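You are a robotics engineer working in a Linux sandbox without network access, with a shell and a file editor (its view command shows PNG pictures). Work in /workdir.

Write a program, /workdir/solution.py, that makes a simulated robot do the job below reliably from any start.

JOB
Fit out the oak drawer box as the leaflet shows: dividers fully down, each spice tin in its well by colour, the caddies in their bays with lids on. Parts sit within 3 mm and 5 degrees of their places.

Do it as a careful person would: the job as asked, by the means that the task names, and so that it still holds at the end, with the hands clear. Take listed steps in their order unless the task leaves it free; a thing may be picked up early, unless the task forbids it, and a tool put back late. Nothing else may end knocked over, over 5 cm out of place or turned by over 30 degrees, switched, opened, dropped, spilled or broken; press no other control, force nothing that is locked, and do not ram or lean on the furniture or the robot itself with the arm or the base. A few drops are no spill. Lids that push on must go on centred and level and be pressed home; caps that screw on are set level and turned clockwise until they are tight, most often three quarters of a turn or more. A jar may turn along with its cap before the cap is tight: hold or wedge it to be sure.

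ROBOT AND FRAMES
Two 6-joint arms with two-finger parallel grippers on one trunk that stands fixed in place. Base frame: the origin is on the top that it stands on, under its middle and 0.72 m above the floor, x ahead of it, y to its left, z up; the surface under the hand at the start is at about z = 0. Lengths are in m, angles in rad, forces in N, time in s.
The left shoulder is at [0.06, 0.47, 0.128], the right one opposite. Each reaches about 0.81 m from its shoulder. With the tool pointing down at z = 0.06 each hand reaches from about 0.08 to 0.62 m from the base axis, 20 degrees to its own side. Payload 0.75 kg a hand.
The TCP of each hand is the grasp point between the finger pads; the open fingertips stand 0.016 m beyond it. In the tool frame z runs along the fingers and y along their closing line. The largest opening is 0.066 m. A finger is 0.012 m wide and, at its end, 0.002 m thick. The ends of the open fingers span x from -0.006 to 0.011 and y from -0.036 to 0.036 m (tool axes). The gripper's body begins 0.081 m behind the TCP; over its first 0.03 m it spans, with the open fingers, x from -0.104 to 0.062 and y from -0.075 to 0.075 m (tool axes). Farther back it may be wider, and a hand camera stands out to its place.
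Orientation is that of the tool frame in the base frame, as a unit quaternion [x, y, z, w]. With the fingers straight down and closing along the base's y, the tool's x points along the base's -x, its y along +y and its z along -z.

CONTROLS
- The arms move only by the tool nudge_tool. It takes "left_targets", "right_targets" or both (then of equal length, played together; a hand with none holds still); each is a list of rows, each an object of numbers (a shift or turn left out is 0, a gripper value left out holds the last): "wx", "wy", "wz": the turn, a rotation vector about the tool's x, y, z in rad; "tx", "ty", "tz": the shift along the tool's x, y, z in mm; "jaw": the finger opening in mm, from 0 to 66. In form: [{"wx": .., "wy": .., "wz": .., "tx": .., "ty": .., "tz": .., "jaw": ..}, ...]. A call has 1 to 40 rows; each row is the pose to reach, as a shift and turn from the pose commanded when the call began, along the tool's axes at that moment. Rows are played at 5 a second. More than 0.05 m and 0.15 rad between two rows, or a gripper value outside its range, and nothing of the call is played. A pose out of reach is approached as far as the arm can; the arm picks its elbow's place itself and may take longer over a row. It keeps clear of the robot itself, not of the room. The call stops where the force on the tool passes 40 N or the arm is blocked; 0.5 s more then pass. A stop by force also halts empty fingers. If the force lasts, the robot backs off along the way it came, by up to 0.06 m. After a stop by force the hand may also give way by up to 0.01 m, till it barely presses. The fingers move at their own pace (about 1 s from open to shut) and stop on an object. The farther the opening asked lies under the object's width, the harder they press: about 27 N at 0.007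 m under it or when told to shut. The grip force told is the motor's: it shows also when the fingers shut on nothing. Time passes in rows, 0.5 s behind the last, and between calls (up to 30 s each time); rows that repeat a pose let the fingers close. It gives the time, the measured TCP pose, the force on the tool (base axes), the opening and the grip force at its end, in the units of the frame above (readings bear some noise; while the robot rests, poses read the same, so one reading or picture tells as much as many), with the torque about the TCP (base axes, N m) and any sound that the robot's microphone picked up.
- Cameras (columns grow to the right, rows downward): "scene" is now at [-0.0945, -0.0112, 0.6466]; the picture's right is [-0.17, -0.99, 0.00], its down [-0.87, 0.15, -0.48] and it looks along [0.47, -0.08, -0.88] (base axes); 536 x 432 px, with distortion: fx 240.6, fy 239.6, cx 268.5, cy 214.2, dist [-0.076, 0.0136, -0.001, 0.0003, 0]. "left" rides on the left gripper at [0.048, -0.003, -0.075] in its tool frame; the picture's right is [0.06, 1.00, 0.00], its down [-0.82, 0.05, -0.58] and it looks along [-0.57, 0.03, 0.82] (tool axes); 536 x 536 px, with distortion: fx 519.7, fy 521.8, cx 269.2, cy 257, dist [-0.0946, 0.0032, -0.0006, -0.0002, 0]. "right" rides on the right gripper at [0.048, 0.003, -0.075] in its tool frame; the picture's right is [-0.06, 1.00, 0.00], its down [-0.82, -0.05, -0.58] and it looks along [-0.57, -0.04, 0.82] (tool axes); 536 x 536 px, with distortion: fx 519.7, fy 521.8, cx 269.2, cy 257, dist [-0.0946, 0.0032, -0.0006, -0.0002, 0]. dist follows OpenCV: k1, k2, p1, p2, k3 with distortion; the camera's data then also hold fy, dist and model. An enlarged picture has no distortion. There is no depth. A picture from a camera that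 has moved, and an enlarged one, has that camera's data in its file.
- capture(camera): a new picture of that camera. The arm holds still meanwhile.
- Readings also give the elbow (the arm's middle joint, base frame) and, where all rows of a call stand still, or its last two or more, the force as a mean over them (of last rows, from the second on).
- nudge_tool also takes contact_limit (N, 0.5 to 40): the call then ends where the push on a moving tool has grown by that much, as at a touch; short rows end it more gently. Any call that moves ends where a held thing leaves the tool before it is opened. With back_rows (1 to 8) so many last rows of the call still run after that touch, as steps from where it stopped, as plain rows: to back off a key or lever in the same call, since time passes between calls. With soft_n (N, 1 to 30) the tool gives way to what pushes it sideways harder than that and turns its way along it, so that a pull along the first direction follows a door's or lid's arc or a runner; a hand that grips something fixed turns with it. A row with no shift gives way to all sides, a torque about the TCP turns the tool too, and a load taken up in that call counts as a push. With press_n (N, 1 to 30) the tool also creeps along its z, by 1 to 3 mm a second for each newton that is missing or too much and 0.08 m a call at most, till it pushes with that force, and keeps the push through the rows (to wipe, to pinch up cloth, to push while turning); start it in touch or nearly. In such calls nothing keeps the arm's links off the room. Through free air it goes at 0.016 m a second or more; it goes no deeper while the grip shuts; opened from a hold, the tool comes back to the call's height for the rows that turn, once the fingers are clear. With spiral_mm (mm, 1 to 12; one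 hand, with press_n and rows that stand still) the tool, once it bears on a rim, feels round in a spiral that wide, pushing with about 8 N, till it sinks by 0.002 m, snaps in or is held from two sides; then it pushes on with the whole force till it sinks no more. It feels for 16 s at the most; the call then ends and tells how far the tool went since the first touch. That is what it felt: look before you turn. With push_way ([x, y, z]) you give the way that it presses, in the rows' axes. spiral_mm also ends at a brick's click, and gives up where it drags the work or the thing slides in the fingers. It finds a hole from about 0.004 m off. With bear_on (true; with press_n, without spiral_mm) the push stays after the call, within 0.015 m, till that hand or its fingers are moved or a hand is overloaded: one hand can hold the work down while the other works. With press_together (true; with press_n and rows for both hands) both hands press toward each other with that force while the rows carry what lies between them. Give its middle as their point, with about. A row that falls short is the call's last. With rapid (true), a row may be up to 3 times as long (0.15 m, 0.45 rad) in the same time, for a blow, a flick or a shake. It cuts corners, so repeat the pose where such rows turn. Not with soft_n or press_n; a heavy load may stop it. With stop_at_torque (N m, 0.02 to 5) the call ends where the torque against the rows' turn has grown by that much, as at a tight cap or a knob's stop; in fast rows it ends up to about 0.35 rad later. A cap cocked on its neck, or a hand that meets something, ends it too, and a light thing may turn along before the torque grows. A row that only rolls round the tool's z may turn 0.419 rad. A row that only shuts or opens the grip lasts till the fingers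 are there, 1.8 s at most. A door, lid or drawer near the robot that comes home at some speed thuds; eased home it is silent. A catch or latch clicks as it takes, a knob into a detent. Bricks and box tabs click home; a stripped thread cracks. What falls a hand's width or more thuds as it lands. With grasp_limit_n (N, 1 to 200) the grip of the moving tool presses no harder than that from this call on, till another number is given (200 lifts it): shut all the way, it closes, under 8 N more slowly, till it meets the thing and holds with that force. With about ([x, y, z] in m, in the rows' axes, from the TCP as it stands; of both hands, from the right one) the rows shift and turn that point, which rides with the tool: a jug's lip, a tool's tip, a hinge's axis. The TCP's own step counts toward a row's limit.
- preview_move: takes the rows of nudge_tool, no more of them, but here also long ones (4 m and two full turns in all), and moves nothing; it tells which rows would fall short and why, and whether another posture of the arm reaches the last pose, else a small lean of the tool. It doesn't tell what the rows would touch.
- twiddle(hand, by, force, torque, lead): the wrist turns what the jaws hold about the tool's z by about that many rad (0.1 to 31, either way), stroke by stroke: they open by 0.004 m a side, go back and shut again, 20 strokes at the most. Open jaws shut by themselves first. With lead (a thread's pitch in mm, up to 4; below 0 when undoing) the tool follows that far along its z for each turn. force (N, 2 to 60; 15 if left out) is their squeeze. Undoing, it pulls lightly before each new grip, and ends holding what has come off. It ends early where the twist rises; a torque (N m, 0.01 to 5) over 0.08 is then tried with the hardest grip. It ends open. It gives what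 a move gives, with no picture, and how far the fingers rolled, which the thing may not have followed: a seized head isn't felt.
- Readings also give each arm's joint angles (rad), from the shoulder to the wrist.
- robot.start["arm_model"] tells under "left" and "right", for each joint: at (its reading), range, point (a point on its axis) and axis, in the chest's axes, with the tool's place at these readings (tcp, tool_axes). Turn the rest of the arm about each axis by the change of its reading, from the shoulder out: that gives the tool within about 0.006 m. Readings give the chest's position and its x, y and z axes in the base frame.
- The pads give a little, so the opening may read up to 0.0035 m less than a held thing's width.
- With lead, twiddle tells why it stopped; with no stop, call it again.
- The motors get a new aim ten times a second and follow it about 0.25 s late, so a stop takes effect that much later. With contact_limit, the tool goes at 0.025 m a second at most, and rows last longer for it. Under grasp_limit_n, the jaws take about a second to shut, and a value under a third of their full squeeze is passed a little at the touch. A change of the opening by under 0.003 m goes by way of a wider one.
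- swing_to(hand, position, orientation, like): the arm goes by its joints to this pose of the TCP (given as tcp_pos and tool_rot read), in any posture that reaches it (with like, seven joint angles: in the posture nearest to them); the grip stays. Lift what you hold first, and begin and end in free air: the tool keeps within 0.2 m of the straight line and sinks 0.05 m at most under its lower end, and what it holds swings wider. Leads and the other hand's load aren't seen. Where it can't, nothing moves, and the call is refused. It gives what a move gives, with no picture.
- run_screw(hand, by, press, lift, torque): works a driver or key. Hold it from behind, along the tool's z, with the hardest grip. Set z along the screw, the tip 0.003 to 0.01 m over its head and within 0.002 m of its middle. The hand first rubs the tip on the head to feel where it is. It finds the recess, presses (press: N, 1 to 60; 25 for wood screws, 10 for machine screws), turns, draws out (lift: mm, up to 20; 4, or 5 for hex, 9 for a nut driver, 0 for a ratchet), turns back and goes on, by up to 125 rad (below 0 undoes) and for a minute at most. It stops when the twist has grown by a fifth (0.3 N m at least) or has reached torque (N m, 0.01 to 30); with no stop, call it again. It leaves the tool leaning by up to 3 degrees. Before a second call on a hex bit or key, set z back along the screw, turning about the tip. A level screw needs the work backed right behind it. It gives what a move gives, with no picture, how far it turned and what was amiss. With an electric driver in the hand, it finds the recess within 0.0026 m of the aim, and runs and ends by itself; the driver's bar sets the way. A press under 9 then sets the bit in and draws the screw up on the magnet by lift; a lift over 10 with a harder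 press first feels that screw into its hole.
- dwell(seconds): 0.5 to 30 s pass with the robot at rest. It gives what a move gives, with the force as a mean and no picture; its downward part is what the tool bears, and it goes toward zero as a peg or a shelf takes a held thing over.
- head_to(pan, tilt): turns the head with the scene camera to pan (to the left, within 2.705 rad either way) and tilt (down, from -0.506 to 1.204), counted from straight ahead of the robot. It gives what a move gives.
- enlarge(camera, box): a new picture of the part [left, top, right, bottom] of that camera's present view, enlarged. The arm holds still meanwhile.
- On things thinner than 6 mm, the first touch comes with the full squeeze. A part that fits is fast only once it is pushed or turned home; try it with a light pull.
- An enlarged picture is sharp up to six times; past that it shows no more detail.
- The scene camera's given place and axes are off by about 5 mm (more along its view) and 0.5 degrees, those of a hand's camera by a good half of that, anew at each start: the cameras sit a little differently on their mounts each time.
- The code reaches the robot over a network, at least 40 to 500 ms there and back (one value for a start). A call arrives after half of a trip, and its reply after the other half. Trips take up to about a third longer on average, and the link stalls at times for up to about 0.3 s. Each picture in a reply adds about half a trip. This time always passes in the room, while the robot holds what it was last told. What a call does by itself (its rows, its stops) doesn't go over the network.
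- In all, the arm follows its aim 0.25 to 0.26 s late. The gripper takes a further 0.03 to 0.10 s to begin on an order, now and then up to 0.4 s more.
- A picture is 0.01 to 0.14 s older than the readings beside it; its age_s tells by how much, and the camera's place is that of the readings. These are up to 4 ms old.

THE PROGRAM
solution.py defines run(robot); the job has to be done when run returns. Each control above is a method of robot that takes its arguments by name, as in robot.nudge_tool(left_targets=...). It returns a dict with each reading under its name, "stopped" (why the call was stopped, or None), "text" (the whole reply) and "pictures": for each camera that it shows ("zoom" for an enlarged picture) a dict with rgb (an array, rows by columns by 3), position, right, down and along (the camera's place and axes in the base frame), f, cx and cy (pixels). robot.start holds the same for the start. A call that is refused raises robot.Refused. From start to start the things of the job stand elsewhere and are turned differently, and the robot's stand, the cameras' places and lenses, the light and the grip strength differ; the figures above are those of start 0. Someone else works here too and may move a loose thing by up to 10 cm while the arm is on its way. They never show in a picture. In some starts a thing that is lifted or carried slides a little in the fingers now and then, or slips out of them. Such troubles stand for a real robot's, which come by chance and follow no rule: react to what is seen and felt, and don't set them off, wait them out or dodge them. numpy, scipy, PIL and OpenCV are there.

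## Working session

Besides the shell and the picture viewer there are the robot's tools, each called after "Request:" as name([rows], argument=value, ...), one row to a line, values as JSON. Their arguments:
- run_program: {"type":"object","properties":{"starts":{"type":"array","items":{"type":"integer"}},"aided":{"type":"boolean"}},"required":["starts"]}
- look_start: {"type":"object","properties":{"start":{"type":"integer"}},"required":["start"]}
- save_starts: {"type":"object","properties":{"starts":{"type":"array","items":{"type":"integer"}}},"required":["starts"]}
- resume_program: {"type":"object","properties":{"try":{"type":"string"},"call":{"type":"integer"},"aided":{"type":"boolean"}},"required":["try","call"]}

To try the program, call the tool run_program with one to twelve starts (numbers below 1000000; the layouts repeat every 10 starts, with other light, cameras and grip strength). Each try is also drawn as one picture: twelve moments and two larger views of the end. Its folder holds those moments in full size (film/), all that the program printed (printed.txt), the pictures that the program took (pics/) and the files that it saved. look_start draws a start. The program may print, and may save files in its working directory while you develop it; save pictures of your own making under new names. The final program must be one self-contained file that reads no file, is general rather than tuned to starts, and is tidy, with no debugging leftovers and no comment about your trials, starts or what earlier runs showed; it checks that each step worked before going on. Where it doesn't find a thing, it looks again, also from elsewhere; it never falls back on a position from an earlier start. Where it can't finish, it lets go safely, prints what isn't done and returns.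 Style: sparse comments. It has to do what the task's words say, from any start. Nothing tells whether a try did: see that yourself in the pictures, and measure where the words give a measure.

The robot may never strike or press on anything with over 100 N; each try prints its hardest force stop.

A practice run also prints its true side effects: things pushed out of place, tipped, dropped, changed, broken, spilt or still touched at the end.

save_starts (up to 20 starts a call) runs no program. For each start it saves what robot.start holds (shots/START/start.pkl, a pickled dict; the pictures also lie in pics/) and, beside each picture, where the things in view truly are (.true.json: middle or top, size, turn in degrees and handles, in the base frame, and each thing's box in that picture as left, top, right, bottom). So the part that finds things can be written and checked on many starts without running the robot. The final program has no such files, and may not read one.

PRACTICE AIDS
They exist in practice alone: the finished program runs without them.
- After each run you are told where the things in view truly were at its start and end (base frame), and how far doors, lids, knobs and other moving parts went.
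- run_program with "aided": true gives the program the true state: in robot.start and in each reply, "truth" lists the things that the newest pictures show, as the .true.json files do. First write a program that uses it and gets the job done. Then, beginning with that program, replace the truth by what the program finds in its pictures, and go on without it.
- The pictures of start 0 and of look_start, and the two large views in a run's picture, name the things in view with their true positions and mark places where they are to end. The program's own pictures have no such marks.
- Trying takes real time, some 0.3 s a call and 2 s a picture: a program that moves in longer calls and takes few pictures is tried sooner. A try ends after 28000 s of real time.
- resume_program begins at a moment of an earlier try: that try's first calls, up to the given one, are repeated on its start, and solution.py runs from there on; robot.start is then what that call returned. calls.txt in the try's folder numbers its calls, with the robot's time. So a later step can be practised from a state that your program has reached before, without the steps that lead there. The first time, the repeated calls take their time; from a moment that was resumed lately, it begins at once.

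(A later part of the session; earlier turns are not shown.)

```bash
cd /workdir && cat src/c_parts.py src/d_find.py
```

```text
# ---------------------------------------------------------------- the kit (origin under the middle, long axis y)

GROOVES, SLOT_Y, FLOOR, RIM, WELL_PITCH = (-66.5, 0.0, 66.5), 23.5, 8, 62, 46


def box_shape():
    """The green front is at +y."""
    s = Shape().block((-141, 141), (-130, 130), (0, FLOOR)).block((-148, 148), (130, 148), (0, 74), True)
    s.block((-141, -133), (-130, 130), (0, RIM)).block((129, 141), (-130, 130), (0, RIM))
    s.block((-141, 141), (-130, -122), (0, RIM)).block((-141, 141), (122, 130), (0, RIM))
    s.path((-141, 130, 0), (-141, -130, 0), (141, -130, 0), (141, 130, 0))
    s.frame((-141, 141), (-130, 130), RIM).posts((-141, 141), (-130, 130), (0, RIM))
    s.posts((-129, 129), (-118, 118), (FLOOR, RIM))
    for z in (FLOOR, RIM):
        s.path((129, -118, z), (129, 118, z))

    def grooved_wall(at, half, grooves):
        cuts = [-half, *grooves, half]
        for a, b in zip(cuts, cuts[1:]):
            i, j = a in grooves, b in grooves
            s.block(*zip(at(a + 4.3 * i, 0, 0), at(b - 4.3 * j, 5, RIM)))
            s.path(at(a + 5.6 * i, 0, RIM), at(b - 5.6 * j, 0, RIM))
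            s.path(at(a + 4.3 * i, 0, FLOOR), at(b - 4.3 * j, 0, FLOOR))
        for g in grooves:
            s.path(at(g - 5.6, 0, RIM), at(g - 5.6, 4, RIM), at(g + 5.6, 4, RIM), at(g + 5.6, 0, RIM))
            for side in (-4.3, 4.3):
                for depth in (0, 4):
                    s.path(at(g + side, depth, FLOOR), at(g + side, depth, RIM - 4))

    grooved_wall(lambda a, depth, z: (a, 118 + depth, z), 129, GROOVES)
    grooved_wall(lambda a, depth, z: (a, -118 - depth, z), 129, GROOVES)
    grooved_wall(lambda a, depth, z: (-129 - depth, a, z), 118, (SLOT_Y,))
    return s


def dark_shape():
    a, b = SLOT_Y - 4.4, SLOT_Y + 4.4
    s = Shape().block((-1, 4), (-121.5, 121.5), (0, 40))
    s.block((-4, 4), (-121.5, a), (0, 40)).block((-4, 4), (b, 121.5), (0, 40))
    outline = [(-4, -121.5), (-4, a), (-1, a), (-1, b), (-4, b), (-4, 121.5), (4, 121.5), (4, -121.5), (-4, -121.5)]
    for z in (0, 40):
        s.path(*[(x, y, z) for x, y in outline])
    return s.posts((-4, 4), (-121.5, 121.5), (0, 40)).posts((-4,), (a, b), (0, 40))


def board(s, outline):
    for x in (-4, 4):
        s.path(*[(x, y, z) for y, z in outline + outline[:1]])
    for y, z in outline:
        if z in (0, 40):
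            s.path((-4, y, z), (4, y, z))
    return s


def twin_shape():
    s = Shape().block((-4, 4), (-99.25, 98.25), (0, 19.5))
    for y in ((-99.25, -37.65), (-28.85, 28.85), (37.65, 98.25)):
        s.block((-4, 4), y, (0, 40))
    notch = [(-5.5, 40), (-4.4, 37), (-4.4, 19.5), (4.4, 19.5), (4.4, 37), (5.5, 40)]
    slots = [(c + y, z) for c in (-33.25, 33.25) for y, z in notch]
    return board(s, [(-99.25, 0), (-99.25, 40)] + slots + [(98.25, 40), (98.25, 0)])


def cross_shape():
    a, b = SLOT_Y - 4.4, SLOT_Y + 4.4
    s = Shape().block((-4, 4), (-121.5, 121.5), (20.5, 40))
    s.block((-4, 4), (-121.5, a), (0, 40)).block((-4, 4), (b, 121.5), (0, 40))
    return board(s, [(-121.5, 0), (-121.5, 40), (121.5, 40), (121.5, 0), (b, 0), (b, 20.5), (a, 20.5), (a, 0)])


def rack_shape():
    s = Shape().block((-28, 28), (-117, 117), (0, 22), True)
    for y in np.arange(-2, 3) * WELL_PITCH:
        s.hole(y, 20.7).ring(20.7, 22, y).ring(20.7, 0, y)
    return s


def caddy_shape():
    s = Shape().block((-28, 28), (-44, 44), (0, 5))
    for k in (-1, 1):
        s.block((23 * k, 28 * k), (-44, 44), (0, 54)).block((-28, 28), (39 * k, 44 * k), (0, 54))
    s.frame((-28, 28), (-44, 44), 0).frame((-28, 28), (-44, 44), 54).posts((-28, 28), (-44, 44), (0, 54))
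    return s.frame((-23, 23), (-39, 39), 54)


def lid_shape():
    s = Shape().block((-28, 28), (-44, 44), (6, 10.4), True).block((-22, 22), (-38, 38), (0, 6))
    return s.rod(7, (10.4, 25)).ring(6.5, 25.7)


SHAPES = {
    "box": box_shape(), "dark": dark_shape(), "twin": twin_shape(), "cross": cross_shape(), "rack": rack_shape(),
    "tin": Shape().rod(20, (0, 60)).ring(20, 0).ring(20, 60), "caddy": caddy_shape(), "lid": lid_shape(),
    "stand": Shape().block((-80, 80), (-99, -79), (0, 18), True).block((-80, 80), (79, 99), (0, 18), True),
}
CLOSE_UP = {**SHAPES, "tin": Shape().ring(20, 47.3)}  # the seam of a tin's cap tells its top
HANDLE = Shape().block((-55, 55), (148, 182), (0, 50))
STAND_SLOTS = {"dark divider": 60, "twin divider": 20, "cross divider 1": -20, "cross divider 2": -60}
TIN_COLOURS = ("black", "white", "green", "yellow", "red")

# Places in the box's frame, as the leaflet shows them.
BAYS = [shift(x * MM, 72.75 * MM, FLOOR * MM) for x in (-99.75, -33.25, 33.25)]
PLACES = {
    "dark": [shift(GROOVES[2] * MM, 0, FLOOR * MM)],
    "twin": [shift(-33.25 * MM, SLOT_Y * MM, FLOOR * MM) @ rz(-math.pi / 2)],
    "cross": [shift(x * MM, 0, FLOOR * MM) for x in GROOVES[:2]],
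    "rack": [shift(99.75 * MM, 0, FLOOR * MM)],
    "tin": [shift(99.75 * MM, k * WELL_PITCH * MM, FLOOR * MM) for k in (2, 1, 0, -1, -2)],
    "caddy": BAYS,
}

# Log red/green, blue/green and brightness against the worktop: mean and spread.
COLOURS = {
    "oak": ((0.07, -0.12, -0.25), (0.10, 0.14, 0.60)), "brown": ((0.10, 0.04, -0.95), (0.09, 0.12, 0.40)),
    "black": ((-0.11, 0.20, -0.95), (0.09, 0.14, 0.40)), "white": ((-0.13, 0.19, 0.30), (0.09, 0.12, 0.35)),
    "green": ((-0.52, -0.18, -0.55), (0.20, 0.20, 0.50)), "yellow": ((0.07, -0.82, -0.12), (0.15, 0.28, 0.50)),
    "red": ((0.68, 0.14, -0.60), (0.28, 0.20, 0.50)),
}


# ---------------------------------------------------------------- the robot's solids

TIP = 16.2 * MM


def finger_shape(k):
    tip = [(-1.5, 0, 16.2), (8.5, 0, 16.2), (8.5, 1.5 * k, 16.2), (-1.5, 1.5 * k, 16.2)]
    waist = [(-20, 5.1 * k, -35), (18.3, 5.1 * k, -35), (18.3, 25.3 * k, -35), (-20, 25.3 * k, -35)]
    root = [(x, y * k, z) for x, z in ((-24, -48), (30, -46), (-18, -75), (18, -75)) for y in (7, 27)]
    s = Shape().wedge(tip + waist).wedge(waist + root).path(*tip[:2])
    for a, b in zip(tip, waist):
        s.path(a, b)
    return s


FINGERS = {k: finger_shape(k) for k in (-1, 1)}
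PALM = (Shape().block((-20, 20), (-75, 75), (-98, -74)).block((-30, 30), (-40, 40), (-100, -81))
        .block((-36, 20), (-22, 22), (-140, -95)).block((-22, 22), (-25, 25), (-218, -140))
        .block((-111, -63), (-21, 21), (-134, -95)).block((-70, -30), (-10, 10), (-138, -112)))
LENS = Shape().block((42, 63), (-11, 11), (-92, -72)).block((20, 50), (-4, 4), (-92, -82))
FOREARM = Shape().block((-20, 20), (-25, 25), (-25, 315)).block((-22, 38), (-27, 27), (120, 235))
UPPER_ARM = Shape().block((-45, 22), (-40, 40), (-30, 325))
ARM_BASE = Shape().rod(105, (0, 12)).rod(72, (0, 85)).rod(58, (0, 150))
KEEP_OUT = Shape().rod(113, (0, 86))  # the arm does not go this near its own base
POLE = Shape().rod(48, (0, 25)).rod(24, (0, 600))
HAND_CAMERA = {"left": pose(np.array([47.39, -2.86, -74.13]) * MM, rot([-0.4901, -0.4620, 1.4592])),
               "right": pose(np.array([47.65, 2.98, -74.99]) * MM, rot([-0.4687, -0.4981, 1.5744]))}


# ---------------------------------------------------------------- finding things

CELL = 2 * MM
WORKTOP = np.array([[-0.08, -0.84], [0.76, 0.72]])


def likeness(log_rgb, colour):
    mean, spread = COLOURS[colour]
    c = np.stack([log_rgb[..., 0] - log_rgb[..., 1], log_rgb[..., 2] - log_rgb[..., 1], log_rgb.mean(-1)], -1)
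    return np.exp(-0.5 * (((c - mean) / spread) ** 2).sum(-1))


class Overhead:
    """A picture redrawn from straight above for any height, so that shapes can be slid over it."""

    WAYS, PAD = 12, 120

    def __init__(self, picture):
        self.picture, self.eye = picture, picture.cam[:3, 3]
        w, h = picture.width, picture.height
        rays = picture.rays([(0, 0), (w, 0), (0, h), (w, h), (w / 2, h / 2)]) @ picture.cam[:3, :3].T
        feet = self.eye[:2] + rays[:, :2] * self.eye[2] / np.maximum(-rays[:, 2:], 0.05)
        self.low, high = np.maximum(feet.min(0), WORKTOP[0]), np.minimum(feet.max(0), WORKTOP[1])
        self.middle = np.clip(feet[-1], self.low, high)
        self.grid = np.stack(np.meshgrid(*[np.arange(a, b, CELL) for a, b in zip(self.low, high)]), -1)
        self.layers = {}

    def plane(self, z):
        return np.dstack([self.grid, np.full(self.grid.shape[:2], z)])

    def colours(self, z):
        uv = self.picture.project(apply(inv(self.picture.cam), self.plane(z)))
        return sample(self.picture.log, uv) - self.picture.tint, self.picture.inside(uv) * sample(self.picture.weight, uv)

    def layer(self, z):
        """For each direction, a padded map of how plain (0 to 255) an edge runs that way."""
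        if z not in self.layers:
            view, seen = self.colours(z)
            vivid = view + 1.5 * (view - view.mean(-1, keepdims=True))
            gx, gy = [cv2.Sobel(vivid, cv2.CV_32F, i, 1 - i, scale=0.25) for i in (1, 0)]
            power = (gx * gx + gy * gy).mean(-1)
            plain = seen * power / (cv2.dilate(power, np.ones((3, 3), np.uint8)) + 0.08 ** 2)
            across = np.arctan2((2 * gx * gy).mean(-1), (gx * gx - gy * gy).mean(-1))
            maps = []
            for k in range(self.WAYS):
                m = (plain * np.maximum(-np.cos(across - 2 * math.pi * k / self.WAYS), 0) ** 3).astype(np.float32)
                m = 0.3 * m + 0.7 * cv2.dilate(m, np.ones((3, 3), np.uint8))
                maps.append(np.pad(np.rint(255 * m).astype(np.uint8), self.PAD))
            self.layers[z] = maps
        return self.layers[z]

    def outside(self, outlines):
        free = np.ones(self.grid.shape[:2], np.float32)
        for outline in outlines:
            cv2.fillConvexPoly(free, cv2.convexHull(np.rint((outline[:, :2] - self.low) / CELL).astype(np.int32)), 0.0)
        return free

    def stamp(self, group):
        """Some visible level edge points of a group of (shape, pose), in order round it: height, cell, direction."""
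        here = shift(*self.middle)
        found = []
        for shape, T in group:
            eye = apply(inv(here @ T), self.eye)
            P, along, _ = shape.edges(eye)
            keep = np.flatnonzero(np.abs(along @ T[2, :3]) < 0.5)[::1 + len(P) // 400]
            keep = keep[~shape.hides(eye, P[keep])]
            found.append(np.c_[apply(T, P[keep]), along[keep] @ T[:2, :3].T])
        E = np.concatenate(found)
        heights, counts = np.unique(np.rint(E[:, 2] / 0.006) * 0.006, return_counts=True)
        levels = heights[np.argsort(-counts)[:2]]
        E = E[np.argsort(np.arctan2(E[:, 1], E[:, 0]))][np.linspace(0, len(E) - 1, 80).astype(int)]
        z = levels[np.abs(E[:, 2:3] - levels).argmin(1)]
        sight = E[:, :3] + here[:3, 3] - self.eye
        cells = np.rint((E[:, :2] + sight[:, :2] * ((z - E[:, 2]) / sight[:, 2])[:, None]) / CELL).astype(int)
        ways = np.rint(np.arctan2(E[:, 4], E[:, 3]) / math.pi * self.WAYS).astype(int) % self.WAYS
        return z, np.clip(cells + self.PAD, 0, 2 * self.PAD), ways

    def candidates(self, group, colour, yaws, count, chance):
        """The likeliest poses of the group among the given turns and all shifts; chance weighs the places."""
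        h, w = self.grid.shape[:2]
        best, best_yaw = np.zeros((2, h, w))
        for a in yaws:
            sides = np.zeros((5, h, w), np.uint16)
            heights, cells, ways = self.stamp([(s, rz(a) @ T) for s, T in group])
            for i, (z, (x, y), way) in enumerate(zip(heights, cells, ways)):
                sides[i // 16] += self.layer(z)[way][y:y + h, x:x + w]
            score = (0.14 * sides.sum(0, dtype=np.uint16) + 0.3 * sides.min(0)) / (16 * 255)
            best_yaw[score > best] = a
            best = np.maximum(best, score)
        tone = cv2.blur(likeness(self.colours(0.8 * heights.max())[0], colour), (17, 17))
        if colour == "oak":
            tone = cv2.dilate(tone, np.ones((21, 21), np.uint8))  # the hollow parts are dark inside
        best = np.ascontiguousarray(best * np.minimum(0.15 + tone, 0.6) / 0.6 * chance)
        out = []
        for _ in range(count):
            row, column = np.unravel_index(best.argmax(), best.shape)
            out.append((best[row, column], shift(*self.grid[row, column]) @ rz(best_yaw[row, column])))
            cv2.circle(best, (int(column), int(row)), 9, 0.0, -1)
        return out

    def cells(self, P, z):
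        """Where the sight lines to points cross the padded map of height z."""
        sight = P - self.eye
        return (P[..., :2] + sight[..., :2] * (z - P[..., 2:]) / sight[..., 2:] - self.low) / CELL + self.PAD

    def agreement(self, shape, T, shifts, blur, z=0.05):
        """How well the edges bear out a shape at any pose T, for each of the shifts."""
        if (z, blur) not in self.layers:
            kernel = np.ones((blur, blur), np.uint8)
            self.layers[z, blur] = np.array([cv2.GaussianBlur(cv2.dilate(m, kernel), (0, 0), blur / 2.5) for m in self.layer(z)])
        edges, eye = self.layers[z, blur], apply(inv(T), self.eye)
        P, along, _ = shape.edges(eye)
        keep = np.arange(0, len(P), 1 + len(P) // 70)
        keep = keep[~shape.hides(eye, P[keep])]
        a, b = [self.cells(apply(T, P[keep] + k * along[keep]), z) for k in (0, MM)]
        ways = np.rint(np.arctan2(*(b - a).T[::-1]) / math.pi * self.WAYS) % self.WAYS
        middle, strides = apply(T, P.mean(0)), (1, edges.shape[2])
        moves, back = np.unique(np.rint(self.cells(middle + shifts, z) - self.cells(middle, z)) @ strides, return_inverse=True)
        index = (np.rint(a) @ strides + ways * edges[0].size)[:, None] + moves
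        return edges.take(index.astype(int), mode="clip").mean(0)[back]


def any_way_up(maps, shape, T):
    """The likeliest poses of a shape near T however it is tilted, from coarse to fine."""
    rng, P = np.random.default_rng(0), corners(shape, np.eye(4))
    centre = pose(P.mean(0))
    slim = np.ptp(P[:, 1]) > 0.15
    wide, narrow = np.array([(0.2, 0.7, 0.2), (0.05, 0.2, 0.05)] if slim else [2.0, 0.13])
    best = [T @ centre]
    for tries, turns, reach, step, blur, keep in ((1500, wide, 9, 5, 3, 40), (12, narrow, 2, 4, 2, 15), (14, narrow / 2, 2, 2, 1, 4)):
        shifts = (np.indices([2 * reach + 1] * 3).reshape(3, -1).T - reach) * step * MM
        rated = []
        for B in best:
            tried = []
            for i in range(tries):
                C = B @ pose(R=rot(rng.normal(size=3) * turns * (i > 0)))
                score = sum(m.agreement(shape, C @ inv(centre), shifts, blur) for m in maps)
                score[apply(C @ inv(centre), P)[:, 2].min() + shifts[:, 2] < -0.012] = 0
                tried.append((score.max(), pose(shifts[score.argmax()]) @ C))
            rated += sorted(tried, key=lambda x: -x[0])[:keep if len(best) == 1 else 1]
        best = [C for _, C in sorted(rated, key=lambda x: -x[0])[:keep]]
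    return [C @ inv(centre) for C in best]


class Change:
    """Where two pictures from the same camera differ."""

    def __init__(self, before, after):
        self.picture = after
        difference = after.log - before.log
        difference = np.abs(difference - np.median(difference.reshape(-1, 3), 0)).max(2)
        self.changed = cv2.blur((difference > 0.06).astype(np.float32), (5, 5))

    def at(self, P):
        return np.minimum(1.0, 1.3 * sample(self.changed, self.picture.project(apply(inv(self.picture.cam), P))))


def best_map(maps, T):
    return min(maps, key=lambda m: np.abs(m.picture.project(apply(inv(m.picture.cam), T[:3, 3]))
                                          / (m.picture.width, m.picture.height) - 0.5).max())


def colour_match(picture, shape, T, colour):
    """How much of the shape's visible area has the colour."""
    back = inv(picture.cam)
    outline = picture.project(apply(back @ T, shape.edges(apply(inv(T), picture.cam[:3, 3]))[0]))
    lo, hi = outline.min(0), outline.max(0)
    uv = np.stack(np.meshgrid(np.linspace(lo[0], hi[0], 30), np.linspace(lo[1], hi[1], 30)), -1).reshape(-1, 2)
    uv = uv[picture.inside(uv)]
    if len(uv):
        far = picture.rays(uv) * 2
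        uv = uv[~unhidden(far, [(shape, back @ T, -MM)])]
    return float(likeness(sample(picture.log, uv) - picture.tint, colour).mean()) if len(uv) > 10 else 0.0
```

```bash
cd /workdir && cat src/e_arm.py src/f_world.py | cut -c1-140 | head -c 29000
```

```text
# ---------------------------------------------------------------- the arms

DOWN = ry(math.pi)
OPEN = 66 * MM
JOINT_SIGNS = {"left": np.array([-1, 1, 1, -1, 1, -1]), "right": np.ones(6)}
JOINT_ERROR = np.array([0.015, 0.015, 0.015, 0.04, 0.04, 0.04])
BASE_ERROR = np.array([6, 5, 2]) * MM


class Trouble(Exception):
    """A step did not work."""


class Lost(Trouble):
    """The part is not where it was thought to be."""


class Dropped(Lost):
    """The part has left the fingers."""


class Stuck(Lost):
    """There is no way to grip the part as it seems to lie."""


class Blocked(Lost):
    """The hand has met something hard."""


def weight_torque(side, q):
    a, b, _, d, _ = links(side, q)
    masses = [(0.79, a, 0.21, 2), (0.73, b, 0.184, 3), (0.715, d, 0.1, 5)]
    axes = [(1, a, a[:3, 1]), (2, b, b[:3, 1]), (3, d, b[:3, 2]), (4, d, d[:3, 1])]
    torque = np.zeros(6)
    for kg, T, z, joints in masses:
        for j, pivot, axis in axes[:joints - 1]:
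            arm = T[:3, 3] + z * T[:3, 2] - pivot[:3, 3]
            torque[j] += 9.81 * kg * (axis[0] * arm[1] - axis[1] * arm[0])
    return torque


def arm_solids(side, H, q, jaw):
    upper, fore = links(side, q)[:2]
    fingers = [(FINGERS[k], H @ shift(y=k * jaw / 2)) for k in (-1, 1)]
    return fingers + [(PALM, H), (LENS, H), (FOREARM, fore), (UPPER_ARM, upper)]


def homeward(arm, H, distance):
    way = (SHOULDER[arm.name] - H[:3, 3])[:2]
    return shift(*way / np.linalg.norm(way) * distance) @ H


class Arm:
    """Moves one arm against its joints' friction and learns how its true pose differs from the readings."""

    def __init__(self, robot, side):
        self.robot, self.name, self.outward = robot, side, np.sign(SHOULDER[side][1])
        self.camera, self.wide = HAND_CAMERA[side], Picture(robot.start["pictures"][side], self)
        rng = np.random.default_rng(0)
        self.waves = rng.normal(size=(12, 6)) * [2.0, 2.0, 1.5, 1.0, 1.0, 1.0]
        self.squeeze = 15.0
        self.side_limit = 0.65  # how far to its side the room is known to be free
        self.read(robot.start)
        self.error = np.zeros(self.error_model(self.q).shape[1])
        self.error_cov = np.eye(len(self.error))
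        self.slack = np.zeros(6)
        self.shoulder_drag = np.zeros(3)
        self.command, self.jaw = forward(side, self.q), OPEN

    def read(self, reply):
        q = np.delete(reply[self.name + "_joint angles"], 2) * JOINT_SIGNS[self.name]
        finer = np.clip(reply[self.name + "_tcp_pos"] - forward(self.name, q)[:3, 3], -MM, MM)
        self.q = q + 0.7 * np.linalg.pinv(jacobian(self.name, q)[:3], 0.1) @ finer
        self.width = reply[self.name + "_grip_width"]
        self.squeeze = max(self.squeeze, reply[self.name + "_grip_force"])

    def error_model(self, q):
        """How joint offsets, sag, a shifted base and a smooth remainder move the TCP."""
        J, phase = jacobian(self.name, q), self.waves @ q
        smooth = np.r_[np.cos(phase), np.sin(phase)] / math.sqrt(len(phase))
        return np.c_[J * JOINT_ERROR, np.eye(6)[:, :3] * BASE_ERROR,
                     (J * weight_torque(self.name, q))[:, 1:5] * [0.0015, 0.002, 0.008, 0.008],
                     np.kron(smooth, np.diag([MM] * 3 + [0.004] * 3))]

    def true_pose(self, q):
        return moved(forward(self.name, q), self.error_model(q) @ self.error + self.slack)

    def at(self, poses=()):
        return poses[self.name] if self.name in poses else self.true_pose(self.q)

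    def spread(self):
        A = self.error_model(self.q)
        return A @ self.error_cov @ A.T + np.diag([0.5 * MM] * 3 + [0.002] * 3) ** 2

    def learn(self, H, cov):
        A, prior = self.error_model(self.q), self.spread()
        gain = self.error_cov @ A.T @ np.linalg.inv(prior)
        seen = gap(H, forward(self.name, self.q))
        self.error = self.error + gain @ (seen - A @ self.error)
        self.error_cov = self.error_cov - gain @ (prior - cov) @ gain.T
        self.slack = seen - A @ self.error

    def rough_joints(self, H):
        q = inverse(self.name, shift(*-self.error[6:9] * BASE_ERROR) @ H)
        return None if q is None else q - self.error[:6] * JOINT_ERROR

    def joints(self, H):
        """The joint readings at which the TCP truly is at H, or None."""
        q = self.rough_joints(H)
        for _ in range(3):
            if q is not None:
                q = inverse(self.name, moved(H, -self.error_model(q) @ self.error - self.slack))
        return q if q is not None and (q > Q_LOW).all() and (q < Q_HIGH).all() else None

    def solids(self, poses=()):
        return arm_solids(self.name, self.at(poses), self.q, self.width)

    def picture(self, points=None):
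        """A picture from the hand, enlarged if points are given. Its camera data refine the joint readings."""
        if points is None:
            picture = Picture(self.robot.capture(camera=self.name)["pictures"][self.name], self)
        else:
            picture = enlarged(self.robot, self.name, self.wide, apply(inv(self.at() @ self.camera), points))
        q = inverse(self.name, picture.cam @ inv(HAND_CAMERA[self.name]))
        if q is not None and np.abs(q - self.q).max() < 0.03:
            self.q = q
        picture.cam = self.at() @ self.camera
        return picture

    def lead(self, q, way):
        """How far the command must lie from q for joints that arrive there going the given way."""
        g = weight_torque(self.name, q)
        friction = np.array([2.5, 10 + 1.3 * abs(g[1]), 5.5, 1.8, 3, 2.5])
        lead = 0.001 * (g * [0, 3.4, 1.9, 12, 8, 0] + way * friction)
        lead[1] += self.shoulder_drag[int(way[1])]
        return lead

    def call(self, control, command, **arguments):
        try:
            reply = getattr(self.robot, control)(**arguments)
        except self.robot.Refused as refusal:
            raise Trouble(str(refusal))
        self.read(reply)
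        self.command = forward(self.name, self.q) if reply["stopped"] else command
        if reply["stopped"]:
            raise (Dropped if "left the tool" in reply["stopped"] else Blocked)(reply["stopped"].split(";")[0])
        reached = forward(self.name, self.q + self.lead(self.q, np.zeros(6)))
        if "out of reach" in reply["text"] and apart(reached, command)[0] > 3 * MM:
            self.command = reached
            if apart(reached, command)[0] > 12 * MM:
                raise Trouble(f"the {self.name} arm fell short")

    def swing(self, T):
        like = np.insert(inverse(self.name, T) * JOINT_SIGNS[self.name], 2, 0).tolist()
        self.call("swing_to", T, hand=self.name, position=T[:3, 3].tolist(), orientation=to_quat(T), like=like)

    def play(self, poses, jaws):
        for first in range(0, len(poses), 40):
            rows = []
            for T, jaw in zip(poses[first:first + 40], jaws[first:]):
                D = inv(self.command) @ T
                values = np.r_[rotvec(D[:3, :3]), D[:3, 3] / MM, min(66.0, max(0.0, jaw / MM))].tolist()
                rows.append(dict(zip(("wx", "wy", "wz", "tx", "ty", "tz", "jaw"), values)))
            self.jaw = jaw
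            self.call("nudge_tool", T, **{self.name + "_targets": rows})

    def grip(self, jaw, rows=5):
        self.play([self.command] * rows, [jaw] * rows)

    def follow(self, path, jaw=None, rest=2, anchor=False):
        """Takes the TCP through true poses, one a row, and then stops leaning on the friction.

        Rows are relative, so the command drifts; with anchor, the move ends on an absolute command.
        """
        aims, before, way = [], self.q, np.zeros(6)
        for H in path:
            nearby = (self.joints(homeward(self, H, d)) for d in ((0,) if H is path[-1] else (0, 0.005, 0.012, 0.025)))
            q = next((q for q in nearby if q is not None), None)
            if q is None:
                raise Trouble(f"out of the {self.name} arm's reach")
            moves = np.abs(q - before) > 1e-3
            way, before = np.where(moves, np.sign(q - before), way), np.where(moves, q, before)
            aims.append(forward(self.name, q + self.lead(q, way)))
        at_ease = forward(self.name, q + self.lead(q, 0 * way))
        aims += aims[-1:] * rest + [at_ease] * (rest > 0)
        self.play(aims, [self.jaw if jaw is None else jaw] * len(aims))
        if anchor:
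            self.swing(at_ease)
            self.shoulder_drag[int(way[1])] += 0.2 * abs(way[1]) * np.clip(q[1] - self.q[1], -0.006, 0.006)

    def settle(self, H, points, tolerance, tries=2):
        """Corrects the hand's pose, if possible without moving the stiff shoulder."""
        for _ in range(tries):
            miss = apply(self.at(), points) - apply(H, points)
            q = self.joints(H)
            if q is None or np.abs(miss * (1, 1, 0.6)).max() < tolerance:
                break
            rise = (self.q[1] - q[1]) / np.linalg.solve(jacobian(self.name, q), np.eye(6)[2])[1]
            self.follow([shift(z=rise * (abs(rise) < 1.3 * tolerance)) @ H])


# ---------------------------------------------------------------- what is where

SNUG = -0.15 * MM
MAT = 2 * MM


def level(move, swivel, rise=0.0, tilt=0.0):
    return np.diag([move, move, rise, tilt, tilt, swivel]) ** 2


def pivoted(deviations, offset, axes):
    """Covariance of a pose that shifts along the axes and turns about a pivot, from which it lies at the offset."""
    x, y, z = offset
    A = np.kron(np.eye(2), axes)
    A[:3, 3:] = [[0, z, -y], [-z, 0, x], [y, -x, 0]] @ axes
    return A @ np.diag(np.square(deviations)) @ A.T


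def tumbled(thing, scale=1.0):
    """Covariance of the pose of a thing that need not stand level."""
    T = thing.local
    deviations = np.array([3 * MM, 4 * MM, 3 * MM, 0.04, 0.15, 0.05]) * scale
    return pivoted(deviations, T[:3, 3] - corners(thing.shape, T).mean(0), T[:3, :3])


def standing(_):
    return level(3 * MM, 0.07, 0.5 * MM)


def resting(shape, R):
    """The pose of a shape that is turned by R and lies on the worktop, centred on the origin."""
    P = corners(shape, R)
    return shift(*-P.mean(0)[:2], -P[:, 2].min()) @ R


def grounded(shape, T):
    """T kept above the worktop, or the pose next to it in which the shape lies flat there."""
    axis = T[:3, np.abs(T[2, :3]).argmax()]
    lean = np.cross(axis * np.sign(axis[2]), (0, 0, 1))
    angle, P = math.asin(np.linalg.norm(lean)), corners(shape, T)
    flat = shift(*P.mean(0)[:2]) @ resting(shape, pose(R=rot(lean / np.sinc(angle / math.pi)) @ T[:3, :3]))
    if (P - corners(shape, flat))[:, 2].mean() < (5 if angle < 0.12 else 1) * MM and angle < 0.45:
        return flat
    return shift(z=max(0.0, -edge_points(shape, T)[:, 2].min() - MM)) @ T


def about_middle(shape, R):
    middle = pose(corners(shape, np.eye(4)).mean(0))
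    return middle @ R @ inv(middle)


def flips(kind):
    """The turns that hardly change a part's outline."""
    half = [turn(axis, math.pi) for axis in (1, 0, 2)]
    if kind == "lid":
        return [np.eye(4), shift(z=16.4 * MM) @ half[0]]
    turns = {"caddy": [ry(a * DEG) for a in (90, 180, 270)], "tin": half[:1], "rack": []}.get(kind, half)
    return [about_middle(SHAPES[kind], R) for R in [np.eye(4)] + turns]


def core(shape):
    """Points well inside a solid."""
    lo, hi = corners(shape, np.eye(4))[[0, -1]]
    P = np.random.default_rng(0).uniform(lo, hi, (8000, 3))
    return P[shape.distance(P) < -2 * MM][:400]


class Thing:
    """Its pose is kept relative to what carries it: nothing, the box or a hand."""

    def __init__(self, name, kind, colour):
        self.name, self.kind, self.colour, self.shape = name, kind, colour, SHAPES[kind]
        self.parent = self.local = self.grasp = None
        self.origin = self.host = self.seat = None
        self.spread = level(0.7 * MM, 0.01, 0.3 * MM)
        self.done, self.stops, self.troubles, self.failures = False, 0, 0, 0
        self.missed = []
        self.last_seen = None  # while it is lost: its last pose and a scene picture from before
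        self.ways = []  # after a fall: each of its flips with the evidence for it

    def at(self, poses=()):
        T = poses[self.name] if self.name in poses else self.local
        return T if self.parent is None else self.parent.at(poses) @ T

    def place(self):
        """Where it belongs: at its seat in the box, the rack or a caddy."""
        return self.host.at() @ self.seat

    def ideal(self):
        """Its place if the rack or caddy that it belongs in sat dead centre too."""
        return self.host.ideal() @ self.seat if self.host else self.at()

    def put(self, T, parent=None):
        self.parent, self.local = parent, T if parent is None else inv(parent.at()) @ T


class World:
    def __init__(self, robot):
        self.robot = robot
        self.arms = [Arm(robot, side) for side in SHOULDER]
        self.box, self.stand = Thing("box", "box", "oak"), Thing("stand", "stand", "oak")
        self.dividers = [Thing(name, name.split()[0], "brown" if "dark" in name else "oak") for name in STAND_SLOTS]
        self.rack = Thing("rack", "rack", "brown")
        self.tins = [Thing(colour + " tin", "tin", colour) for colour in TIN_COLOURS]
        self.caddies = [Thing(f"caddy {i}", "caddy", "oak") for i in (1, 2, 3)]
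        self.lids = [Thing(f"lid {i}", "lid", "brown") for i in (1, 2, 3)]
        self.parts = self.dividers + [self.rack] + self.tins + self.caddies + self.lids
        self.fixtures = [(POLE, np.eye(4))] + [(ARM_BASE, shift(*p[:2])) for p in SHOULDER.values()]
        self.head = self.head_fix = self.tint = self.before = None
        self.refuted = []

    def things(self):
        known = [t for t in [self.box, self.stand] + self.parts if t.local is not None]
        return [t for t in known if t.parent is not self.box or self.box in known]

    def held(self, arm):
        return next((t for t in self.parts if t.parent is arm), None)

    def tallest(self):
        return max((edge_points(t.shape, t.at())[:, 2].max() for t in self.things() if t.parent not in self.arms), default=0)

    def other(self, arm):
        return self.arms[1 - self.arms.index(arm)]

    def snapshot(self):
        picture = Picture(self.robot.capture(camera="scene")["pictures"]["scene"])
        picture.cam = self.head_fix @ picture.cam
        return picture

    def zoom(self, points):
        """An enlarged scene picture that shows the points."""
        picture = enlarged(self.robot, "scene", self.head, apply(inv(self.head.cam), points))
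        picture.cam = self.head_fix @ picture.cam
        self.tint = picture.tint = picture.tint if self.tint is None else self.tint
        return picture

    def layout(self, picture):
        """Lays out everything that the picture may show."""
        carrier, rest = picture.carrier, {arm.name: arm.at() for arm in self.arms}
        back = inv(rest[carrier.name] @ carrier.camera if carrier else picture.cam)
        near = []
        for thing in self.things():
            uv = picture.project(apply(back, corners(thing.shape, thing.at(rest), 0.02)))
            if (uv.max(0) > 0).all() and (uv.min(0) < (picture.width, picture.height)).all():
                near.append(thing)

        def lay_out(poses):
            poses = {**rest, **poses}
            back = inv(poses[carrier.name] @ carrier.camera if carrier else poses.get("head", picture.cam))
            out = [(t.name if t.name in poses or t is self.box or t.done else None, t.shape, back @ t.at(poses), SNUG)
                   for t in near]
            for arm in self.arms:
                for i, (shape, T) in enumerate(arm.solids(poses)[:2 if arm is carrier else 6]):
                    out.append((None, shape, back @ T, MM if i < 2 else 3 * MM))
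            return out + [(None, shape, back @ T, 0.0) for shape, T in self.fixtures[1:]]

        return picture, lay_out

    def fit(self, views, spreads, effort=1):
        """Fits the poses of the things and arms that have a spread; changes nothing yet."""
        unknowns = {x.name: Unknown(x.at() if x in self.arms else x.local, s) for x, s in spreads.items()}
        fit = Fit(unknowns, [self.layout(view) for view in views])
        if not (unknowns and fit.solve(effort)):
            return None
        for i, view in enumerate(views if len(views) > 1 else ()):
            arm, (count, share) = view.carrier, fit.support("box", i)
            if arm in spreads and not self.held(arm) and count > 100 and share < 0.75:
                alone = self.fit([view], {arm: spreads[arm] + level(3 * MM, 0.012, 3 * MM, 0.012)}, 6)
                if alone and alone.support("box")[1] > share + 0.12:
                    unknowns[arm.name].T = alone.poses[arm.name]
                    fit.solve(effort)
        return fit

    def accept(self, fit):
        for thing in self.things():
            thing.local = fit.poses.get(thing.name, thing.local)
        for arm in self.arms:
            if arm.name in fit.poses:
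                arm.learn(fit.poses[arm.name], fit.cov[arm.name])

    def neighbours(self, thing, T):
        loose = [t for t in self.parts if t.parent is None and t.local is not None and t is not thing]
        return sorted(loose, key=lambda t: apart(t.at(), T)[0])[:3]

    def surroundings(self, thing, T, views):
        """Spreads of what else has to be fitted to place a thing near T from these views."""
        return {**{v.carrier: v.carrier.spread() for v in views if v.carrier},
                **{t: t.spread for t in self.neighbours(thing, T)}}

    def best_pose(self, thing, views, seeds, spread, effort=1):
        """Moves the thing to the best fit that begins at any of the seeds; tells its quality."""
        best = 0.0, seeds[len(seeds) // 2]
        for thing.local in seeds:
            fit = self.fit(views, {thing: spread(thing)}, effort)
            if fit:
                count = fit.support(thing.name)[0]
                quality = (fit.quality(thing.name) * count + 20) / (count + 100)
                best = max(best, (quality, fit.poses[thing.name]), key=lambda x: x[0])
        thing.local = best[1]
        return best[0]

    def overview(self):
        self.tint = None
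        return [Overhead(self.zoom([(x, y, z) for x in (-0.03, 0.66) for y in ys for z in (0, 0.07)]))
                for ys in ((-0.3, 0.3), (0.14, 0.68), (-0.78, -0.18))]

    def guesses(self, maps, group, colour, step, count, change=None):
        """Likely poses where the picture has changed, or else beside the known things."""
        taken = [corners(t.shape, t.at(), 0.008) for t in self.things()]
        yaws = np.arange(0, 180, step) * DEG
        found, best = [], []
        for m in maps:
            found += m.candidates(group, colour, yaws, count, 0.6 + change.at(m.plane(0.02)) if change else m.outside(taken))
        for _, T in sorted(found, key=lambda x: -x[0]):
            if all(apart(T, B)[0] > 0.012 or apart(T, B)[1] > 0.3 for B, _ in best):
                best.append((T, best_map(maps, T).picture))
        return best[:count]

    def rate(self, thing, T, picture, spread=standing):
        """Fits a thing near the guess T and tells how well edges and colour bear that out."""
        thing.put(T)
        fit = self.fit([picture], {thing: spread(thing)})
        thing.local = None
        if fit is None:
            return 0.0, T
        T = fit.poses[thing.name]
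        tone = colour_match(picture, thing.shape, T, thing.colour)
        in_view = min(1.0, fit.support(thing.name)[0] / (0.025 * picture.focal[0]))
        return fit.quality(thing.name) * in_view * min(1.0, tone / 0.35) * self.trust(thing, T), T

    def trust(self, thing, T):
        """Less than 1 where a closer look has failed, far from where the thing was lost, or if a lid shows no knob."""
        far = thing.last_seen is not None and math.dist(T[:2, 3], thing.last_seen[0][:2, 3]) > 0.22 and thing.kind != "tin"
        doubts = sum(kind == thing.kind and apart(T, B)[0] < 5 * MM for kind, B in self.refuted)
        return 0.7 ** far * 0.7 ** (thing.kind == "lid" and T[2, 2] < -0.5) * 0.9 ** doubts

    def find_box(self, maps):
        box, rated, before = self.box, [], self.box.local
        box.local = None
        for T, picture in self.guesses(maps[:1], [(box.shape, shift(z=MAT))], "oak", 2.5, 3):
            turns = [T @ rz(k * math.pi / 2) @ shift(z=MAT) for k in range(4)]
            front = [(x * MM, 139 * MM, 74 * MM) for x in range(-140, 141, 10)]
            greens = [sample(picture.log, picture.project(apply(inv(picture.cam) @ B, front))) for B in turns]
            T = turns[int(np.argmax([(g[:, 1] - g[:, 0]).mean() for g in greens]))]
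            box.put(T)
            fit = self.fit([picture], {box: level(10 * MM, 0.04, 6 * MM, 0.01)}, 3)
            if fit:
                rated.append((fit.support(box.name)[1], fit.poses[box.name]))
        T = max(rated, key=lambda x: x[0], default=(0, box.local))[1]
        box.put(shift(*T[:2, 3], MAT) @ rz(yaw_of(T)))
        picture = self.zoom(corners(box.shape, box.local, 0.01))
        fit = Fit({"head": Unknown(picture.cam, level(0, 0, 8 * MM, 0.01)), "box": Unknown(box.local, level(6 * MM, 0.01))},
                  [self.layout(picture)])
        if not fit.solve(4) or fit.support("box")[1] < 0.5:
            box.local = before
            raise Trouble("the drawer box was not found")
        self.accept(fit)
        self.correct_head(fit.poses["head"] @ inv(picture.cam), maps)

    def correct_head(self, change, maps):
        self.head_fix = change @ self.head_fix
        for picture in [self.head] + [m.picture for m in maps]:
            picture.cam = change @ picture.cam
        maps[:] = [Overhead(m.picture) for m in maps]

    def find_stand(self, maps):
        slots = {t: shift(STAND_SLOTS[t.name] * MM, 0, 6 * MM) for t in self.dividers}
        slots[self.stand] = np.eye(4)
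        rated = []
        for guess, picture in self.guesses(maps[:1], [(t.shape, slots[t]) for t in self.dividers], "oak", 3, 6):
            back = inv(picture.cam)
            fit = Fit({"all": Unknown(guess, level(6 * MM, 0.03))},
                      [(picture, lambda p: [("all", t.shape, back @ p["all"] @ T, SNUG) for t, T in slots.items()])])
            if fit.solve(1):
                for T in (fit.poses["all"], fit.poses["all"] @ rz(math.pi)):
                    tones = [colour_match(picture, t.shape, T @ slots[t], t.colour) for t in self.dividers]
                    rated.append((fit.support()[1] + 0.5 * min(tones), T))
        score, T = max(rated, key=lambda x: x[0], default=(0, None))
        if score < 0.55:
            raise Trouble("the dividers were not found")
        for thing, slot in slots.items():
            thing.put(T @ slot)

    def find_loose(self, maps, things):
        """Finds like things that stand upright on the worktop."""
        first = things[0]
        step = {"tin": 180, "rack": 4}.get(first.kind, 7.5)
        guesses = self.guesses(maps, [(first.shape, np.eye(4))], first.colour, step, 4 * len(things) + (step < 180) * 6)
        rated = sorted((self.rate(first, T, picture) for T, picture in guesses), key=lambda x: -x[0])
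        missing = list(things)
        for score, T in rated:
            if missing and all(t.local is None or apart(T, t.local)[0] > 0.05 for t in things):
                if not maps[0].picture.carrier:
                    score, T = self.rate(first, T, self.zoom(corners(first.shape, T, 0.025)))
                if score > 0.42:
                    missing.pop().put(T)

    def find_missing(self, maps):
        for things in [[t] for t in self.tins] + [[self.rack], self.caddies, self.lids]:
            missing = [t for t in things if t.local is None]
            if missing:
                self.find_loose(maps, missing)
        for arm in self.arms:
            outermost = max(t.at()[1, 3] * arm.outward for t in self.things())
            arm.side_limit = max(arm.side_limit, outermost + 0.08)

    def survey(self):
        self.robot.head_to(pan=-0.08, tilt=1.02)
        self.head_fix = np.eye(4)
        self.head = self.before = self.snapshot()
        maps = self.overview()
        self.find_box(maps)
        self.find_stand(maps)
        self.find_missing(maps)

    def glance(self, thing, picture):
        """Whether a picture shows the thing where it is thought to be."""
        fit = self.fit([picture], {thing: level(1.5 * MM, 0.02)}, 0)
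        if fit is None or fit.support(thing.name)[0] < 10:
            return True
        return fit.quality(thing.name) > 0.35 and colour_match(picture, thing.shape, thing.at(), thing.colour) > 0.25

    def views(self, area):
        """Pictures of an area from the scene camera and from each hand that faces it."""
        facing = [arm for arm in self.arms
                  if arm.wide.inside(arm.wide.project(apply(inv(arm.at() @ arm.camera), area.mean(0))))]
        return [self.zoom(area)] + [arm.picture(area) for arm in facing]

    def overlap(self, thing, T):
        """The share of a thing at T that would be inside others."""
        P = apply(T, core(thing.shape))
        solids = [(t.shape, t.at()) for t in self.things() if t is not thing] + self.fixtures
        return np.any([shape.distance(apply(inv(S), P)) < 0 for shape, S in solids], 0).mean()

    def landed(self, thing, T):
        """The lowest pose with room for the thing on the scene camera's line of sight to T."""
        sight = self.head.cam[:3, 3] - corners(thing.shape, T).mean(0)
        poses = (pose(sight / sight[2] * z * MM) @ T for z in range(0, 76, 3))
        return next((B for B in poses if self.overlap(thing, B) < 0.015), T)

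    def explain_away(self, picture):
        """Lets the edges of the known things count for little."""
        solids = [item[1:] for item in self.layout(picture)[1]({})]
        for shape, T, _ in solids:
            for u, v in visible_edges(picture, shape, T, solids, 2)[1] if shape in SHAPES.values() else ():
                cv2.circle(picture.weight, (round(u), round(v)), 2, 0.35, -1)
        return picture

    def evidence(self, thing, picture, poses):
        """How strongly the picture's edges speak for a fitted pose."""
        items = self.layout(picture)[1](poses)
        for T in (T for name, _, T, _ in items if name == thing.name):
            _, uv, tangent, _ = visible_edges(picture, CLOSE_UP[thing.kind], T, [item[1:] for item in items], 2)
            if len(uv):
                _, miss, plain = edge_table(picture, uv, tangent, 4)
                return (plain[:, 5] / (1 + (miss[:, 5] / 1.8) ** 2) - 0.3).sum()
        return 0.0

    def tell_way_up(self, thing, views):
        """Weighs a fallen thing's flips against each other and takes the likeliest."""
        T, outlines, fitted = thing.local, [], []
        for F, _ in thing.ways:
            thing.local = T @ F
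            fit = self.fit(views, {thing: tumbled(thing, 0.4), **self.surroundings(thing, thing.at(), views)}, 2)
            outlines.append((fit.poses, fit.poses[thing.name] @ inv(F)) if fit else ({}, T))
        for way in thing.ways:
            votes = [sum(self.evidence(thing, view, {**poses, thing.name: B @ way[0]}) for view in views)
                     for poses, B in outlines]
            way[1] = 0.8 * way[1] + max(votes)
            fitted.append(outlines[int(np.argmax(votes))][1] @ way[0])
        best = int(np.argmax([votes for _, votes in thing.ways]))
        thing.local = fitted[best]
        thing.put(grounded(thing.shape, thing.at()), thing.parent)
        thing.ways = [[inv(thing.ways[best][0]) @ F, votes] for F, votes in thing.ways[best:] + thing.ways[:best]]

    def fallen_guesses(self, thing, last, maps, change):
        shape = thing.shape
        maps = [Overhead(self.explain_away(m.picture)) for m in maps]
        rolls = {"tin": (0, 90), "caddy": (0, 45, 90, 270), "lid": (0,), "rack": (0,)}.get(thing.kind, range(0, 180, 30))
        seeds = [shift(z=min(0.0, z * MM - last[2, 3])) @ last for z in (21, 6, 32, 50, 62)]
        for R in [ry(a * DEG) for a in rolls] + [rx(90 * DEG), rx(-90 * DEG)] * (thing.kind == "caddy"):
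            rest, step = resting(shape, R), 3 if thing in self.dividers + [self.rack] else 9
            seeds += [self.landed(thing, T @ rest) for T, _ in self.guesses(maps, [(shape, rest)], thing.colour, step, 4, change)]
        rated = [self.rate(thing, T, best_map(maps, T).picture, tumbled) for T in seeds]
        rated = [(score + 0.2 * change.at(apply(T, core(shape))).mean(), T) for score, T in rated if self.overlap(thing, T) < 0.1]
        best = [T for _, T in sorted(rated, key=lambda x: -x[0])]
        return best[:1] + seeds[:1] + [thing.origin] * (thing.origin is not None) + best[1:8]

    def inspect(self, thing, seeds, change):
        """Looks closely at guesses that lie near each other; gives the best score and its pose."""
        thing.local = None
        views = self.views(corners(thing.shape, seeds[0], 0.05))
        fit = self.fit(views, self.surrounding
```

```bash
cd /workdir && cat src/e_arm.py src/f_world.py | cut -c1-140 | tail -c +29001
```

```text
s(thing, seeds[0], views), 2)
        if fit and fit.support()[1] > 0.55:
            self.accept(fit)
        views = [self.explain_away(view) for view in views]

        def scored(seed):
            score = self.best_pose(thing, views, [seed @ F for F in flips(thing.kind)], tumbled, 3)
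            T = thing.local
            score *= min(1.0, colour_match(views[0], thing.shape, T, thing.colour) / 0.2) * self.trust(thing, T)
            back = any(B is not None and math.dist(*[corners(thing.shape, C).mean(0) for C in (B, T)]) < near
                       for B, near in ((thing.origin, 0.008), (thing.last_seen[0], 0.02)))
            score += 0.15 * max(back, change.at(apply(T, core(thing.shape))).mean()) - 0.03 * (np.abs(T[2, :3]).max() < 0.99)
            return score * (self.overlap(thing, T) < 0.1), T

        best = max(map(scored, seeds), key=lambda x: x[0])
        if best[0] < 0.6:
            seeds = any_way_up([Overhead(view) for view in views], thing.shape, best[1] if best[0] > 0.35 else seeds[0])
            best = max([best, *map(scored, seeds)], key=lambda x: x[0])
        return best

    def find_fallen(self, thing, maps):
        """Finds a thing that may lie any way up, also on others."""
        last, before = thing.last_seen
        change = Change(before, self.snapshot())
        groups = {}
        for T in self.fallen_guesses(thing, last, maps, change):
            middle = tuple(corners(thing.shape, T).mean(0))
            groups.setdefault(next((m for m in groups if math.dist(m, middle) < 0.045), middle), []).append(T)
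        best = 0.42, None
        for seeds in list(groups.values())[:5]:
            if best[0] < 0.66:
                best = max(best, self.inspect(thing, seeds, change), key=lambda x: x[0])
        thing.local = best[1]

    def refresh(self, lost=None):
        """Looks over the worktop and finds again whatever has moved, above all the lost thing."""
        if lost:
            self.forget(lost)
        maps = self.overview()
        fit = self.fit([self.zoom(corners(self.box.shape, self.box.local, 0.01))], {self.box: level(3 * MM, 0.02)}, 2)
        if fit and fit.quality("box") > 0.45:
            self.accept(fit)
        else:
            self.find_box(maps)
        for thing in self.things():
            loose = thing in self.parts and thing.parent is None and thing not in self.dividers
            if loose and not self.glance(thing, best_map(maps, thing.at()).picture):
                self.forget(thing)
        self.find_missing(maps)
        for thing in (t for t in self.parts if t.last_seen):
            if thing.local is None:
                self.find_fallen(thing, maps)
            if thing.local is not None:
                if thing is lost or thing.local[2, 2] < 0.95:
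                    self.after_fall(thing, thing.last_seen[0])
                thing.last_seen = None

    def forget(self, thing):
        thing.last_seen = thing.at(), self.before
        thing.parent = thing.local = None

    def after_fall(self, thing, last):
        """Settles which way up a thing has come to lie; the less it would have had to turn, the likelier."""
        if thing.kind == "tin":
            thing.local = thing.local @ rz(math.atan2(thing.local[2, 1], thing.local[2, 0]))
        axes = [1, 2] if thing in self.dividers else [2]
        thing.ways = [[F, 2.5 * np.sum(((thing.local @ F) * last)[:3, axes])] for F in flips(thing.kind)]
        self.tell_way_up(thing, self.views(corners(thing.shape, thing.local, 0.02)))
        if np.abs(apply(inv(self.box.at()), thing.local[:3, 3])[:2]).max() < 0.14:
            thing.put(thing.local, self.box)
```

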